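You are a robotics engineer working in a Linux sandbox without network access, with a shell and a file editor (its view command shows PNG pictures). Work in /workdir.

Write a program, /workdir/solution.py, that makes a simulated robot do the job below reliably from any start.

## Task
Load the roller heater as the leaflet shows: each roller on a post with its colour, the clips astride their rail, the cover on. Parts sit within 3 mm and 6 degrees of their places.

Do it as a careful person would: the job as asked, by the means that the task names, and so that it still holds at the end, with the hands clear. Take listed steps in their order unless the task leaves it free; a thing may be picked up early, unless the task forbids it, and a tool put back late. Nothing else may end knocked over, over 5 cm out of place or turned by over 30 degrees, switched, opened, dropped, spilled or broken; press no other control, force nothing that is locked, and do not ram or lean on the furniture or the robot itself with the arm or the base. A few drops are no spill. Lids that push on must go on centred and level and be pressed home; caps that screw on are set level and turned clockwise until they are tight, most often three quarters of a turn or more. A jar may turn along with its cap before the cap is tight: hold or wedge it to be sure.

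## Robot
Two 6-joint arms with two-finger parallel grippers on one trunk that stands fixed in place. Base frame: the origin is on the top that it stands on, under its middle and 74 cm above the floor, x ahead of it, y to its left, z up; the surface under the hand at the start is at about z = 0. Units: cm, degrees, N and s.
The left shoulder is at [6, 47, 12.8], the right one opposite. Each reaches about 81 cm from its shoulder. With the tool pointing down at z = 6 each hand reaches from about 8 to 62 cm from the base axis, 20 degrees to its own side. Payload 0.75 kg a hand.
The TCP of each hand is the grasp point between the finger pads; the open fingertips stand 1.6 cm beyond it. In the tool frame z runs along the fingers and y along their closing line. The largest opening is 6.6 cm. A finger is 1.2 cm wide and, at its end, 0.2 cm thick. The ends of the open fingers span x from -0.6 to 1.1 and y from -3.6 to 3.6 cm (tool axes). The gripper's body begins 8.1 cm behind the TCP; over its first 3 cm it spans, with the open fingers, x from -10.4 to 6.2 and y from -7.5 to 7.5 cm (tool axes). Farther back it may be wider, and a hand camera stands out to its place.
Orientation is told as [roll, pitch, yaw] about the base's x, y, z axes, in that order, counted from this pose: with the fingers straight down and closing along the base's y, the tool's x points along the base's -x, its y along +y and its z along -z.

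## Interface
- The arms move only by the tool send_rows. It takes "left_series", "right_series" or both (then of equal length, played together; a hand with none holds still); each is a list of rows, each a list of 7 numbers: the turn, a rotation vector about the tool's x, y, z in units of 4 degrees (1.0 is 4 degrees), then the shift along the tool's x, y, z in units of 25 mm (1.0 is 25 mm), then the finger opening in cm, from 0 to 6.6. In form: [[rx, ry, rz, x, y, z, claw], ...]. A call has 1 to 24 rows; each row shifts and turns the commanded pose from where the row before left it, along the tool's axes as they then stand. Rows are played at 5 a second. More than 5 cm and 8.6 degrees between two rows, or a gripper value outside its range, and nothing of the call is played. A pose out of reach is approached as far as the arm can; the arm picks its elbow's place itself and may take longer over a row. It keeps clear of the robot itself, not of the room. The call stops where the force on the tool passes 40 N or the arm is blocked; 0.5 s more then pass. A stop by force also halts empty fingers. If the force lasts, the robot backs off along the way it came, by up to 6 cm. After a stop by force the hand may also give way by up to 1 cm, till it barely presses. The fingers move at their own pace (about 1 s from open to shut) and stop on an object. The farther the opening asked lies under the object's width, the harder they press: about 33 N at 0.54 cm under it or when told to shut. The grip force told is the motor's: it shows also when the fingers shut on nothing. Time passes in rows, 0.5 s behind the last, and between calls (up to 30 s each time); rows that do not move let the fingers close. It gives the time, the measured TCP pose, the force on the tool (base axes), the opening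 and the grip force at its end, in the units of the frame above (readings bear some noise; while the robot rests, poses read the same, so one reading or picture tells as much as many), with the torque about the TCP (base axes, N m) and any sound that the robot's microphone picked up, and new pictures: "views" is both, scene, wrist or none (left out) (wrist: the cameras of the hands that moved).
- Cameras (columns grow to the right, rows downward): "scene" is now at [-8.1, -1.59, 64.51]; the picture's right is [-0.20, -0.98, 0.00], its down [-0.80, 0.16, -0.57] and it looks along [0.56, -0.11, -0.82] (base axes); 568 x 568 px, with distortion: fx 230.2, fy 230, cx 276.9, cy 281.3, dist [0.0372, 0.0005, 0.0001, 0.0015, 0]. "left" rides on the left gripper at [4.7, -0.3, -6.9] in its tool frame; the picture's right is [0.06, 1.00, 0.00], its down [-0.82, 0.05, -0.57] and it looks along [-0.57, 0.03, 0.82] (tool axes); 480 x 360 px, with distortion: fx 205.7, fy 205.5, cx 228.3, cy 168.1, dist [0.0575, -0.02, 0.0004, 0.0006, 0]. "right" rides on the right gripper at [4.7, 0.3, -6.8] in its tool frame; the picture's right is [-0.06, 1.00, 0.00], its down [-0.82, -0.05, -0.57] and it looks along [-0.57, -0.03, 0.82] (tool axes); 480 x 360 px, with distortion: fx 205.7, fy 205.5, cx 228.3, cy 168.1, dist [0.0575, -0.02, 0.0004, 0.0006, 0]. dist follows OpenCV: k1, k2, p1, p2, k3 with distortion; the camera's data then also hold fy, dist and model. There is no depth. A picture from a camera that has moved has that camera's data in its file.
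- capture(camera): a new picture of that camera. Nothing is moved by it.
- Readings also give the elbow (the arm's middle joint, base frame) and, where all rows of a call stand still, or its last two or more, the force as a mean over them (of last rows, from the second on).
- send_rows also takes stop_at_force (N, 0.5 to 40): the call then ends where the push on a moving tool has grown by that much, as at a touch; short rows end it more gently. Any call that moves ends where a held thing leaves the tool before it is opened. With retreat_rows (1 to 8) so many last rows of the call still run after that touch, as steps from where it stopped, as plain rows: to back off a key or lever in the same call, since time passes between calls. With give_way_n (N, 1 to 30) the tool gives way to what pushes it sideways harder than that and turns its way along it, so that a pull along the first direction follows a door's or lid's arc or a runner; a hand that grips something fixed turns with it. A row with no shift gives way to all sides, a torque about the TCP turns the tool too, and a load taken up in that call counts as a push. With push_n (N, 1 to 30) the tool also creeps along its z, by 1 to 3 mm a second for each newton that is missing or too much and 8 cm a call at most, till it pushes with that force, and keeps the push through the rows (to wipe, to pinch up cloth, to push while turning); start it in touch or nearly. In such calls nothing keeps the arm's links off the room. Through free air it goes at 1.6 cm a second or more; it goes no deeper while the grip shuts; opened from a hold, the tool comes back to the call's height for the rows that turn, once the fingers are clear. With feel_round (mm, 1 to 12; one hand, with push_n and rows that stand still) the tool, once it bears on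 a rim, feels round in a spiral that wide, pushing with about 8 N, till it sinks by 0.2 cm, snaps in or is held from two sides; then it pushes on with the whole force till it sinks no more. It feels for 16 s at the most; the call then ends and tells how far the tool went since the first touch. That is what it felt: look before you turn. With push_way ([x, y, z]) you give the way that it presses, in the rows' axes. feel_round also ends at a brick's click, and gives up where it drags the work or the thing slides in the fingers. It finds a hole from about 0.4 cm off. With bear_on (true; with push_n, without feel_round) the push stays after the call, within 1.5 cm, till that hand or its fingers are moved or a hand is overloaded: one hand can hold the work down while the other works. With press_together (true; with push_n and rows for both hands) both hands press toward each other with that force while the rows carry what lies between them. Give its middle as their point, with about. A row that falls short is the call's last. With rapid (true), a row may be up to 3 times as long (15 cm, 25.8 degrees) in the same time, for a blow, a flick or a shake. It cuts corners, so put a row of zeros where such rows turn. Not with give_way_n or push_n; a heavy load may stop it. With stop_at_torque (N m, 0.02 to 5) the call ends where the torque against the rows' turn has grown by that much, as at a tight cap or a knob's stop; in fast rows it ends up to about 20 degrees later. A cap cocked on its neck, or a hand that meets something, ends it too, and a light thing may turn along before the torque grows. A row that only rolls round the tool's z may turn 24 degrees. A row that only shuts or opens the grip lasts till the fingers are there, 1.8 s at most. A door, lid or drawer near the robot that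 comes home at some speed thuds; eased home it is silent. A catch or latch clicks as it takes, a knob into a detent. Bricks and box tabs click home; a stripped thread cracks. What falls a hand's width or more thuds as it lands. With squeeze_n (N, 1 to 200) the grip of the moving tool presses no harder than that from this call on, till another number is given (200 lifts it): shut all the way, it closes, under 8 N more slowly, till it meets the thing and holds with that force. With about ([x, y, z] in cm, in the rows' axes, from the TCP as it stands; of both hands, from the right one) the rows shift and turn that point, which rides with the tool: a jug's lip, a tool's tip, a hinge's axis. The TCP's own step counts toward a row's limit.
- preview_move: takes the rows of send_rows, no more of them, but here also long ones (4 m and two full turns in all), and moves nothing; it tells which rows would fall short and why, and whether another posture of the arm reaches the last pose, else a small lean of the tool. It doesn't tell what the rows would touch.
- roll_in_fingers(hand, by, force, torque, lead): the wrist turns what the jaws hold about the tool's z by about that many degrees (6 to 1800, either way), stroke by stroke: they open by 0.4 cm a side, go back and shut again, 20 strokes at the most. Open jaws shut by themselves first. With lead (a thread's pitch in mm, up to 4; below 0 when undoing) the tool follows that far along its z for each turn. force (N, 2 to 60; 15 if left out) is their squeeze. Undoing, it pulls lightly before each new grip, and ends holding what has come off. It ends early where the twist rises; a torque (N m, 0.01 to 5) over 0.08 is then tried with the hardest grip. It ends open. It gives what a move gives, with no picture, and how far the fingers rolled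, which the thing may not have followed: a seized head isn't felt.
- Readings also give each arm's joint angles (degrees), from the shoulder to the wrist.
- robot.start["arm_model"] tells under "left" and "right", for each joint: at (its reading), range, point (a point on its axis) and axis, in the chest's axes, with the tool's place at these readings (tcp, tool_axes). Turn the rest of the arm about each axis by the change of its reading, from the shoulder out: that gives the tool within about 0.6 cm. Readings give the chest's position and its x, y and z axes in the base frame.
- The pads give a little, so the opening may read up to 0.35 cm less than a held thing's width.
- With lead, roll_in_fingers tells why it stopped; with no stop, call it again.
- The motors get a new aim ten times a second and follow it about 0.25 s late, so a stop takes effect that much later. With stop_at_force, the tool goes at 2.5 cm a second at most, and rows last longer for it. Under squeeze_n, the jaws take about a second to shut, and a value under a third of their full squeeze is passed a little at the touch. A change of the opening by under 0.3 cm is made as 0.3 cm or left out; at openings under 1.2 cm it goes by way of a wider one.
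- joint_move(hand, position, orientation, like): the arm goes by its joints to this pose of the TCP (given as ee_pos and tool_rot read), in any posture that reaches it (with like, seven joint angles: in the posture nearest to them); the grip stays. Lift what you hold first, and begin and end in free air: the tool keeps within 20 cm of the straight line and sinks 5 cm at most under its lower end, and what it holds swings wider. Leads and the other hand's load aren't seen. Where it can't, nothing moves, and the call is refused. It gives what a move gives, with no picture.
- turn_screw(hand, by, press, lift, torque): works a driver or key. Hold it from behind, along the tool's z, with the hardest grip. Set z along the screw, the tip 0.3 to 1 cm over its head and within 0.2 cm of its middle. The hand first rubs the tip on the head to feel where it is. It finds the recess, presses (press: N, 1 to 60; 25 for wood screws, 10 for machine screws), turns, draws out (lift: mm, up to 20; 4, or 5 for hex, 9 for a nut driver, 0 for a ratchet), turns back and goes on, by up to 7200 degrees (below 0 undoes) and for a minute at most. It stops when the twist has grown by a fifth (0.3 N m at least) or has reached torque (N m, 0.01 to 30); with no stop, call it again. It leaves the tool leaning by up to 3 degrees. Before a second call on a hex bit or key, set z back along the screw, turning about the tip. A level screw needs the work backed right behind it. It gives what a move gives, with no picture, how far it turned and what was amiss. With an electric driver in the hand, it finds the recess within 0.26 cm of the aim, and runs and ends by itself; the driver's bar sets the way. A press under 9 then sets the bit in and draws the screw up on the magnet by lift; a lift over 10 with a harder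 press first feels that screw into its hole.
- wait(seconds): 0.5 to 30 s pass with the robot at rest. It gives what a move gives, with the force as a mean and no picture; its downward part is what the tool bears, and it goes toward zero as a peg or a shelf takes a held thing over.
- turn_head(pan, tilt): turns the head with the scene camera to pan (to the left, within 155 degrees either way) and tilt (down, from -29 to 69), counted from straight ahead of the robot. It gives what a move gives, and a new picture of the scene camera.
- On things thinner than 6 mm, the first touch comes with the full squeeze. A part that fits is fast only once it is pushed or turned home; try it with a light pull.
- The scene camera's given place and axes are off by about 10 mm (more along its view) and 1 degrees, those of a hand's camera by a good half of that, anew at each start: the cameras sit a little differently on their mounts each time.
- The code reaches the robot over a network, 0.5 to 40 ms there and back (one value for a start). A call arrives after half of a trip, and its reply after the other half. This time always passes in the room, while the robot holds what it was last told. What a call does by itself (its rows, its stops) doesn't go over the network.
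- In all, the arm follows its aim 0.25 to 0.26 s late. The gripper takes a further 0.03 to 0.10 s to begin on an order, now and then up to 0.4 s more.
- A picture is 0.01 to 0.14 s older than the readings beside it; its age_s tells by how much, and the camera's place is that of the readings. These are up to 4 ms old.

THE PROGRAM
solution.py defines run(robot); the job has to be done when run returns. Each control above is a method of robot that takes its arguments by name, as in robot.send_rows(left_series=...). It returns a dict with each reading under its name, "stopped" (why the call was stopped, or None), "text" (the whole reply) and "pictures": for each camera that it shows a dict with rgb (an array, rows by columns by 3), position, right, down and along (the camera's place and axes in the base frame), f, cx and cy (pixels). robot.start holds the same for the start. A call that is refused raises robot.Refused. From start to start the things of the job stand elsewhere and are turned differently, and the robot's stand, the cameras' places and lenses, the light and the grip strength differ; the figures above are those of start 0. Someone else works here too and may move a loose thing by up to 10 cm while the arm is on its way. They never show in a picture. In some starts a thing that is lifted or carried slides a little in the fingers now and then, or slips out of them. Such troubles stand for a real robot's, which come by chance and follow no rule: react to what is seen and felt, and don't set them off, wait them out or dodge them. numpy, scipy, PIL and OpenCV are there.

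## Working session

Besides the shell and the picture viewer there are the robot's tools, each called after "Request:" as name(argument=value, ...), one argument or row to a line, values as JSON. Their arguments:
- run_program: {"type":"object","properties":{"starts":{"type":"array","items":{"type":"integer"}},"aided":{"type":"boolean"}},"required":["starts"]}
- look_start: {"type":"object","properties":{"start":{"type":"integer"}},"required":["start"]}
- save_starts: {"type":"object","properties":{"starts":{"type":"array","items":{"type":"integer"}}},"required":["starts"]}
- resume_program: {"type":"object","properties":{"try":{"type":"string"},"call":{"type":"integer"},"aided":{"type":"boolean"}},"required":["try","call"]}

Start 0 reads:
time_s: 0.0
left_ee_pos: [27.29, 9.89, 28.15]
left_tool_rot: [0.7, 0.4, 0.0]
left_wrist_force: [-0.2, 0.3, -0.6]
left_ft_torque: [-0.05, -0.03, -0.03]
left_gripper_width: 6.6
left_grasp_force: 0.0
left_joint angles: [60.1, 16.5, 0.0, 57.6, 0.0, 106.8, 60.1]
left_elbow: [13.11, 34.7, 39.89]
right_ee_pos: [36.08, -21.23, 23.71]
right_tool_rot: [-0.4, 0.4, 0.0]
right_wrist_force: [0.2, 0.2, -0.6]
right_ft_torque: [0.01, 0.0, -0.01]
right_gripper_width: 6.6
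right_grasp_force: 0.2
right_joint angles: [40.6, 7.6, 0.0, 78.8, 0.0, 94.3, 40.5]
right_elbow: [13.49, -40.6, 41.82]
chest position: [0.0, 0.01, 12.81]
chest axes: [[1.0, 0.0, 0.0], [0.0, 1.0, 0.0], [0.0, 0.0, 1.0]]
head pan, tilt: [-11.4, 55.1]
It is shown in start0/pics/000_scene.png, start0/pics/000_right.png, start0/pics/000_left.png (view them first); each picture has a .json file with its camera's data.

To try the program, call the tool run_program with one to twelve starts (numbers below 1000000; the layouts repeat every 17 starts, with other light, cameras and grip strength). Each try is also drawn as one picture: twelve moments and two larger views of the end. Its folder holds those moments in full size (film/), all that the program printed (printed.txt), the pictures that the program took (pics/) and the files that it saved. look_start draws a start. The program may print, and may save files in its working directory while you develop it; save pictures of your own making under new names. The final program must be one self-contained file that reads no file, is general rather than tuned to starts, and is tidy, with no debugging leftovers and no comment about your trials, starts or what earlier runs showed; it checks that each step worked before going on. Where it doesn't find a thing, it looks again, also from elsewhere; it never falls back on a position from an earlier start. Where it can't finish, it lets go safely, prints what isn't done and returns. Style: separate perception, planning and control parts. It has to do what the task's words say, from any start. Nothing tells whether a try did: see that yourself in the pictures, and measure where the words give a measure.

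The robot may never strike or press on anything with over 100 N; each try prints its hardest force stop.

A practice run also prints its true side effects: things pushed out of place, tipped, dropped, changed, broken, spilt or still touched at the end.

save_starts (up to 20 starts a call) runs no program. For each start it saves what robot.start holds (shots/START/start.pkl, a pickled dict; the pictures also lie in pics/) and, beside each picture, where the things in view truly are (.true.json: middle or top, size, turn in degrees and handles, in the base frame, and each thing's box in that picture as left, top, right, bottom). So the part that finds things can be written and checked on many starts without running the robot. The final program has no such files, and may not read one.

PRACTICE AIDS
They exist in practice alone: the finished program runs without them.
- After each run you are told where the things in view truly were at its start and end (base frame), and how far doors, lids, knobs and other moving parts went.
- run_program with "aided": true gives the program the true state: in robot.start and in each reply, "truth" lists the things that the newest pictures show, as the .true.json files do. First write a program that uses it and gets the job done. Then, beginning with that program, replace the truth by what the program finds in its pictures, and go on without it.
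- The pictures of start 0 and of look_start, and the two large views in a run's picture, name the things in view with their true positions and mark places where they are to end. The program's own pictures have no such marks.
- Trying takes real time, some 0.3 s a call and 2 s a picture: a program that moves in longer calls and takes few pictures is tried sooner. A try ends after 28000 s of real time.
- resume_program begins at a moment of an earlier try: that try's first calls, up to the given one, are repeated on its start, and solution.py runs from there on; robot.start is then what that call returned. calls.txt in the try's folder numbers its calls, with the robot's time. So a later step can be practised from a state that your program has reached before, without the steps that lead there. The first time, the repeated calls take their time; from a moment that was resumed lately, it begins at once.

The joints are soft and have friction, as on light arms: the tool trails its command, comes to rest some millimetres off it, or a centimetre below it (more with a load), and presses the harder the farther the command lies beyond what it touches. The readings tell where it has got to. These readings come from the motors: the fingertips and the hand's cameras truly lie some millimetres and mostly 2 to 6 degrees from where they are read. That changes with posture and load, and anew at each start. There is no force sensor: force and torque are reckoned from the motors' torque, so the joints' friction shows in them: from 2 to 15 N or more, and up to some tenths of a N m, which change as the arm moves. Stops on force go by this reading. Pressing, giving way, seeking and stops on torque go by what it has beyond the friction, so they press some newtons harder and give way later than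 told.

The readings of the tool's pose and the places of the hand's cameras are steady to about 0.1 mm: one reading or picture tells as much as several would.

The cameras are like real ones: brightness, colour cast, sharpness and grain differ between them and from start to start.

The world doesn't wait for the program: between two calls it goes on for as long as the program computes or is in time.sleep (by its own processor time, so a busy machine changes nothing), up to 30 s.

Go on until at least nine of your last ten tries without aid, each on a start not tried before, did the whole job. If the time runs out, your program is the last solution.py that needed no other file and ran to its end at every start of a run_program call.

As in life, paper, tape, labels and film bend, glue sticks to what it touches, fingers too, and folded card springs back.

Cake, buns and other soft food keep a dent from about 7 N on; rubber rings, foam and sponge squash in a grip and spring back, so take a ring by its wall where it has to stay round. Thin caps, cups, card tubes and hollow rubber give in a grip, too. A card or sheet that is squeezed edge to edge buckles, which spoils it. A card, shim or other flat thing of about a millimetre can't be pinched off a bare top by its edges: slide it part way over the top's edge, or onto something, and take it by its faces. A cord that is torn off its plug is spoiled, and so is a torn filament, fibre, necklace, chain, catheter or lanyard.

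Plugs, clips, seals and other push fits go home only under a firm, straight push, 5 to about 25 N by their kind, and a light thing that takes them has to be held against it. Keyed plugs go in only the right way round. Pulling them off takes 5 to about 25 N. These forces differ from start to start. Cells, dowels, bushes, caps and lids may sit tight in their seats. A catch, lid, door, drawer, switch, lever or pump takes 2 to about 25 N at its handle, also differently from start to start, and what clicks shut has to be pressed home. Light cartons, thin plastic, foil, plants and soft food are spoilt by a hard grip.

```bash
cd /workdir; ls -laR . | head -50; cat start0/pics/*.json; nproc; free -g; python3 -c "import cv2, scipy, numpy, sys; print(cv2.__version__, scipy.__version__, numpy.__version__, sys.version)"; pip list 2>/dev/null
```

```text
.:
total 16
drwxr-xr-x  4 agent agent 4096 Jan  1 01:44 .
drwxr-xr-x 22 root  root  4096 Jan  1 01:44 ..
drwxr-xr-x  2 agent agent 4096 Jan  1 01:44 pics
drwxr-xr-x  3 agent agent 4096 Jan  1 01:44 start0

./pics:
total 8
drwxr-xr-x 2 agent agent 4096 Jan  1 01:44 .
drwxr-xr-x 4 agent agent 4096 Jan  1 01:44 ..

./start0:
total 12
drwxr-xr-x 3 agent agent 4096 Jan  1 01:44 .
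drwxr-xr-x 4 agent agent 4096 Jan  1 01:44 ..
drwxr-xr-x 2 agent agent 4096 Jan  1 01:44 pics

./start0/pics:
total 948
drwxr-xr-x 2 agent agent   4096 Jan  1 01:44 .
drwxr-xr-x 3 agent agent   4096 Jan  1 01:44 ..
-rw-r--r-- 1 agent agent    266 Jan  1  1970 000_left.json
-rw-r--r-- 1 agent agent 264261 Jan  1  1970 000_left.png
-rw-r--r-- 1 agent agent    273 Jan  1  1970 000_right.json
-rw-r--r-- 1 agent agent 265753 Jan  1  1970 000_right.png
-rw-r--r-- 1 agent agent    269 Jan  1  1970 000_scene.json
-rw-r--r-- 1 agent agent 414240 Jan  1  1970 000_scene.png
{"position": [22.8, 9.58, 35.0], "right": [-0.0592, 0.9981, 0.0137], "down": [0.8211, 0.0409, 0.5692], "along": [0.5677, 0.045, -0.822], "f": 205.7, "cx": 228.3, "cy": 168.1, "fy": 205.5, "dist": [0.0575, -0.02, 0.0004, 0.0006, 0], "model": "radial", "age_s": 0.033}{"position": [31.26, -20.98, 30.67], "right": [0.0593, 0.9982, -0.0068], "down": [0.8214, -0.045, 0.5686], "along": [0.5674, -0.0393, -0.8225], "f": 205.7, "cx": 228.3, "cy": 168.1, "fy": 205.5, "dist": [0.0575, -0.02, 0.0004, 0.0006, 0], "model": "radial", "age_s": 0.047}{"position": [-8.1, -1.59, 64.51], "right": [-0.1975, -0.9803, 0.0], "down": [-0.804, 0.162, -0.5721], "along": [0.5608, -0.113, -0.8202], "f": 230.2, "cx": 276.9, "cy": 281.3, "fy": 230.0, "dist": [0.0372, 0.0005, 0.0001, 0.0015, 0], "model": "radial", "age_s": 0.046}2
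               total        used        free      shared  buff/cache   available
Mem:               3           0           3           0           0           3
Swap:              0           0           0
4.12.0 1.16.1 2.3.5 3.13.15 (main, Aug  5 2026, 12:25:43) [GCC 15.3.0]
```

View /workdir/start0/pics/000_scene.png

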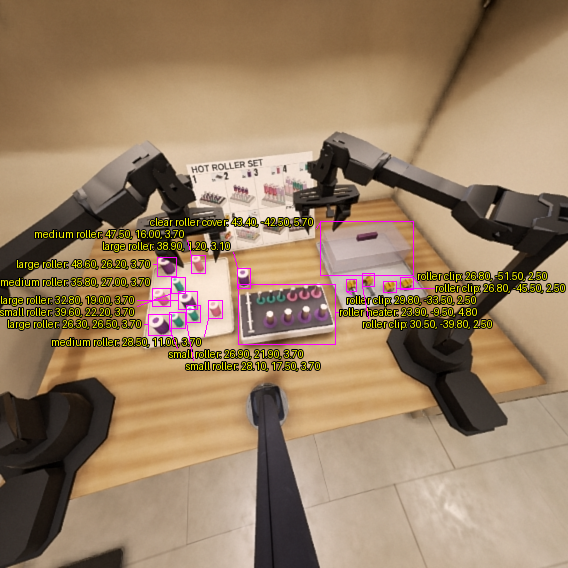

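View /workdir/start0/pics/000_right.png

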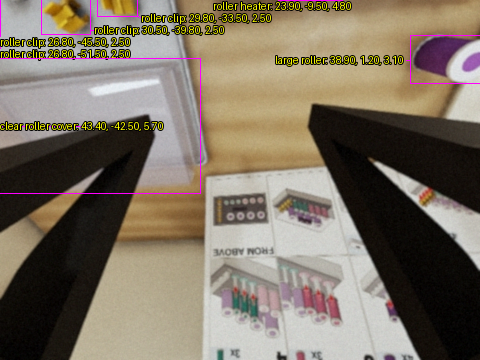

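View /workdir/start0/pics/000_left.png

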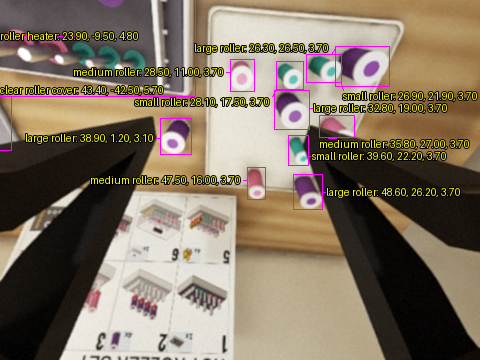

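Request:
save_starts(
  starts=[0,1,2,3,4,5,6,7,8,9,10,11,12,13,14,15,16],
)

```text
shots/0: start.pkl, pics/000_scene.true.json, pics/000_right.true.json, pics/000_left.true.json
shots/1: start.pkl, pics/000_scene.true.json, pics/000_right.true.json, pics/000_left.true.json
shots/2: start.pkl, pics/000_scene.true.json, pics/000_right.true.json, pics/000_left.true.json
shots/3: start.pkl, pics/000_scene.true.json, pics/000_right.true.json, pics/000_left.true.json
shots/4: start.pkl, pics/000_scene.true.json, pics/000_right.true.json, pics/000_left.true.json
shots/5: start.pkl, pics/000_scene.true.json, pics/000_right.true.json, pics/000_left.true.json
shots/6: start.pkl, pics/000_scene.true.json, pics/000_right.true.json, pics/000_left.true.json
shots/7: start.pkl, pics/000_scene.true.json, pics/000_right.true.json, pics/000_left.true.json
shots/8: start.pkl, pics/000_scene.true.json, pics/000_right.true.json, pics/000_left.true.json
shots/9: start.pkl, pics/000_scene.true.json, pics/000_right.true.json, pics/000_left.true.json
shots/10: start.pkl, pics/000_scene.true.json, pics/000_right.true.json, pics/000_left.true.json
shots/11: start.pkl, pics/000_scene.true.json, pics/000_right.true.json, pics/000_left.true.json
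shots/12: start.pkl, pics/000_scene.true.json, pics/000_right.true.json, pics/000_left.true.json
shots/13: start.pkl, pics/000_scene.true.json, pics/000_right.true.json, pics/000_left.true.json
shots/14: start.pkl, pics/000_scene.true.json, pics/000_right.true.json, pics/000_left.true.json
shots/15: start.pkl, pics/000_scene.true.json, pics/000_right.true.json, pics/000_left.true.json
shots/16: start.pkl, pics/000_scene.true.json, pics/000_right.true.json, pics/000_left.true.json
```

Request:
look_start(
  start=1,
)

```text
time_s: 0.0
left_ee_pos: [32.17, 14.87, 23.63]
left_tool_rot: [0.5, 0.3, -0.1]
left_wrist_force: [0.3, 0.3, -0.5]
left_ft_torque: [0.0, 0.04, -0.02]
left_gripper_width: 6.61
left_grasp_force: 0.0
left_joint angles: [50.9, 11.4, 0.0, 73.7, 0.0, 95.5, 50.7]
left_elbow: [13.38, 37.9, 41.01]
right_ee_pos: [33.48, -11.57, 23.59]
right_tool_rot: [-0.5, 0.3, 0.1]
right_wrist_force: [-1.2, -0.6, -0.7]
right_ft_torque: [-0.04, 0.0, -0.01]
right_gripper_width: 6.61
right_grasp_force: 0.1
right_joint angles: [52.2, 18.9, 0.0, 62.9, -0.1, 98.8, 52.1]
right_elbow: [15.41, -34.92, 39.29]
chest position: [0.01, 0.01, 12.81]
chest axes: [[1.0, 0.0004, 0.0], [-0.0004, 1.0, 0.0], [0.0, 0.0, 1.0]]
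head pan, tilt: [-6.6, 62.0]
pictures: runs/002_start1/pics/000_scene.png, runs/002_start1/pics/000_right.png, runs/002_start1/pics/000_left.png
```

```bash
cd /workdir; ls -R shots/0 runs; cat shots/0/pics/000_scene.true.json; python3 -c "
import pickle
d=pickle.load(open('shots/0/start.pkl','rb'))
for k,v in d.items():
    if k=='pictures':
        for c,p in v.items(): print(c,{a:(b if a!='rgb' else b.shape) for a,b in p.items()})
    else: print(k,repr(v))
"
```

```text
runs:
002_start1

runs/002_start1:
pics

runs/002_start1/pics:
000_left.json
000_left.png
000_right.json
000_right.png
000_scene.json
000_scene.png

shots/0:
pics
start.pkl

shots/0/pics:
000_left.json
000_left.png
000_left.true.json
000_right.json
000_right.png
000_right.true.json
000_scene.json
000_scene.png
000_scene.true.json
{"time_s": 0.0, "things": [{"name": "roller heater", "centre": [23.9, -9.5, 4.8], "size": [27.0, 15.0, 9.6], "yaw": 87.0, "tilt": 0, "foot_top_z": [0.0, 9.6], "box": [238, 284, 335, 344]}, {"name": "large roller", "centre": [48.6, 26.2, 3.7], "size": [3.7, 3.7, 6.2], "yaw": 151.0, "tilt": 0, "foot_top_z": [0.6, 6.8], "box": [157, 257, 176, 276]}, {"name": "large roller", "centre": [38.9, 1.2, 3.1], "size": [3.7, 3.7, 6.2], "yaw": -33.0, "tilt": 0, "foot_top_z": [0.0, 6.2], "box": [237, 268, 250, 288]}, {"name": "large roller", "centre": [32.8, 19.0, 3.7], "size": [3.7, 3.7, 6.2], "yaw": -90.0, "tilt": 0, "foot_top_z": [0.6, 6.8], "box": [178, 291, 197, 309]}, {"name": "large roller", "centre": [26.3, 26.5, 3.7], "size": [3.7, 3.7, 6.2], "yaw": -90.0, "tilt": 0, "foot_top_z": [0.6, 6.8], "box": [148, 314, 171, 335]}, {"name": "medium roller", "centre": [47.5, 16.0, 3.7], "size": [2.9, 2.9, 6.2], "yaw": 78.0, "tilt": 0, "foot_top_z": [0.6, 6.8], "box": [191, 255, 205, 273]},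 {"name": "medium roller", "centre": [35.8, 27.0, 3.7], "size": [2.9, 2.9, 6.2], "yaw": -90.0, "tilt": 0, "foot_top_z": [0.6, 6.8], "box": [152, 288, 170, 306]}, {"name": "medium roller", "centre": [28.5, 11.0, 3.7], "size": [2.9, 2.9, 6.2], "yaw": 177.0, "tilt": 0, "foot_top_z": [0.6, 6.8], "box": [208, 300, 222, 318]}, {"name": "small roller", "centre": [39.6, 22.2, 3.7], "size": [2.3, 2.3, 6.2], "yaw": -90.0, "tilt": 0, "foot_top_z": [0.6, 6.8], "box": [171, 277, 185, 293]}, {"name": "small roller", "centre": [26.9, 21.9, 3.7], "size": [2.3, 2.3, 6.2], "yaw": -180.0, "tilt": 0, "foot_top_z": [0.6, 6.8], "box": [169, 312, 185, 328]}, {"name": "small roller", "centre": [28.1, 17.5, 3.7], "size": [2.3, 2.3, 6.2], "yaw": -15.0, "tilt": 0, "foot_top_z": [0.6, 6.8], "box": [186, 305, 200, 322]}, {"name": "roller clip", "centre": [29.8, -33.5, 2.5], "size": [2.5, 2.4, 3.8], "yaw": -94.0, "tilt": 0, "foot_top_z": [0.6, 4.4], "box": [346, 279, 356, 291]}, {"name": "roller clip", "centre": [30.5, -39.8, 2.5], "size": [2.5, 2.4, 3.8], "yaw": 21.0, "tilt": 0, "foot_top_z": [0.6, 4.4], "box": [362, 273, 374, 286]}, {"name": "roller clip", "centre": [26.8, -45.5, 2.5], "size": [2.5, 2.4, 3.8], "yaw": -90.0, "tilt": 0, "foot_top_z": [0.6, 4.4], "box": [383, 281, 396, 292]}, {"name": "roller clip", "centre": [26.8, -51.5, 2.5], "size": [2.5, 2.4, 3.8], "yaw": -90.0, "tilt": 0, "foot_top_z": [0.6, 4.4], "box": [400, 277, 413, 289]}, {"name": "clear roller cover", "centre": [43.4, -42.5, 5.7], "size": [26.6, 14.6, 10.2], "yaw": -90.0, "tilt": 0, "foot_top_z": [0.6, 10.8], "box": [320, 221, 413, 274]}]}stopped None
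text 'time_s: 0.0\nleft_ee_pos: [27.29, 9.89, 28.15]\nleft_tool_rot: [0.7, 0.4, 0.0]\nleft_wrist_force: [-0.2, 0.3, -0.6]\nleft_ft_torque: [-0.05, -0.03, -0.03]\nleft_gripper_width: 6.6\nleft_grasp_force: 0.0\nleft_joint angles: [60.1, 16.5, 0.0, 57.6, 0.0, 106.8, 60.1]\nleft_elbow: [13.11, 34.7, 39.89]\nright_ee_pos: [36.08, -21.23, 23.71]\nright_tool_rot: [-0.4, 0.4, 0.0]\nright_wrist_force: [0.2, 0.2, -0.6]\nright_ft_torque: [0.01, 0.0, -0.01]\nright_gripper_width: 6.6\nright_grasp_force: 0.2\nright_joint angles: [40.6, 7.6, 0.0, 78.8, 0.0, 94.3, 40.5]\nright_elbow: [13.49, -40.6, 41.82]\nchest position: [0.0, 0.01, 12.81]\nchest axes: [[1.0, 0.0, 0.0], [0.0, 1.0, 0.0], [0.0, 0.0, 1.0]]\nhead pan, tilt: [-11.4, 55.1]'
time_s 0.0
left_ee_pos [27.29, 9.89, 28.15]
left_tool_rot [0.7, 0.4, 0.0]
left_wrist_force [-0.2, 0.3, -0.6]
left_ft_torque [-0.05, -0.03, -0.03]
left_gripper_width 6.6
left_grasp_force 0.0
left_joint angles [60.1, 16.5, 0.0, 57.6, 0.0, 106.8, 60.1]
left_elbow [13.11, 34.7, 39.89]
right_ee_pos [36.08, -21.23, 23.71]
right_tool_rot [-0.4, 0.4, 0.0]
right_wrist_force [0.2, 0.2, -0.6]
right_ft_torque [0.01, 0.0, -0.01]
right_gripper_width 6.6
right_grasp_force 0.2
right_joint angles [40.6, 7.6, 0.0, 78.8, 0.0, 94.3, 40.5]
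right_elbow [13.49, -40.6, 41.82]
chest position [0.0, 0.01, 12.81]
chest axes [[1.0, 0.0, 0.0], [0.0, 1.0, 0.0], [0.0, 0.0, 1.0]]
head pan, tilt [-11.4, 55.1]
scene {'position': array([-8.1 , -1.59, 64.51]), 'right': array([-0.1975, -0.9803,  0.    ]), 'down': array([-0.804 ,  0.162 , -0.5721]), 'along': array([ 0.5608, -0.113 , -0.8202]), 'f': 230.2, 'cx': 276.9, 'cy': 281.3, 'fy': 230.0, 'dist': array([0.0372, 0.0005, 0.0001, 0.0015, 0.    ]), 'model': 'radial', 'age_s': 0.046, 'rgb': (568, 568, 3)}
right {'position': array([ 31.26, -20.98,  30.67]), 'right': array([ 0.0593,  0.9982, -0.0068]), 'down': array([ 0.8214, -0.045 ,  0.5686]), 'along': array([ 0.5674, -0.0393, -0.8225]), 'f': 205.7, 'cx': 228.3, 'cy': 168.1, 'fy': 205.5, 'dist': array([ 0.0575, -0.02  ,  0.0004,  0.0006,  0.    ]), 'model': 'radial', 'age_s': 0.047, 'rgb': (360, 480, 3)}
left {'position': array([22.8 ,  9.58, 35.  ]), 'right': array([-0.0592,  0.9981,  0.0137]), 'down': array([0.8211, 0.0409, 0.5692]), 'along': array([ 0.5677,  0.045 , -0.822 ]), 'f': 205.7, 'cx': 228.3, 'cy': 168.1, 'fy': 205.5, 'dist': array([ 0.0575, -0.02  ,  0.0004,  0.0006,  0.    ]), 'model': 'radial', 'age_s': 0.033, 'rgb': (360, 480, 3)}
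arm_model {'left': {'at': [60.14, 16.47, 0.0, 57.57, 0.05, 106.78, 60.12], 'range': [[-175.0, 175.0], [-104.0, 70.0], [0.0, 0.0], [2.0, 178.0], [-175.0, 175.0], [-105.0, 126.0], [-175.0, 175.0]], 'point': [[6.0, 47.0, -4.8], [6.0, 47.0, 0.0], [6.0, 47.0, 0.0], [13.08, 34.67, 27.08], [22.65, 17.99, 32.58], [27.44, 9.66, 35.33], [27.36, 9.78, 24.86]], 'axis': [[0.0, 0.0, -1.0], [0.8672, 0.4979, 0.0], [0.0, 0.0, 0.0], [0.8672, 0.4979, 0.0], [-0.4787, 0.8338, -0.2749], [0.8674, 0.4977, -0.0008], [0.0079, -0.0121, 0.9999]], 'slides': [False, False, False, False, False, False, False], 'tcp': [27.29, 9.9, 15.36], 'tool_axes': [[-1.0, -0.0002, 0.0071], [-0.0001, 0.9999, 0.0121], [-0.0071, 0.0121, -0.9999]]}, 'right': {'at': [40.6, 7.58, 0.0, 78.78, -0.03, 94.27, 40.51], 'range': [[-175.0, 175.0], [-104.0, 70.0], [0.0, 0.0], [2.0, 178.0], [-175.0, 175.0], [-105.0, 126.0], [-175.0, 175.0]], 'point': [[6.0, -47.0, -4.8], [6.0, -47.0, 0.0], [6.0, -47.0, 0.0], [13.49, -40.58, 28.96], [28.64, -27.59, 30.23], [36.22, -21.1, 30.86], [36.13, -21.18, 20.39]], 'axis': [[0.0, 0.0, 1.0], [-0.6508, 0.7592, 0.0], [0.0, 0.0, 0.0], [-0.6508, 0.7592, 0.0], [0.7577, 0.6495, 0.0635], [-0.6508, 0.7592, -0.0005], [-0.008, -0.0076, -0.9999]], 'slides': [False, False, False, False, False, False, False], 'tcp': [36.06, -21.25, 10.89], 'tool_axes': [[-1.0, -0.0008, 0.0072], [-0.0008, 1.0, -0.0075], [-0.0072, -0.0075, -0.9999]]}}
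```

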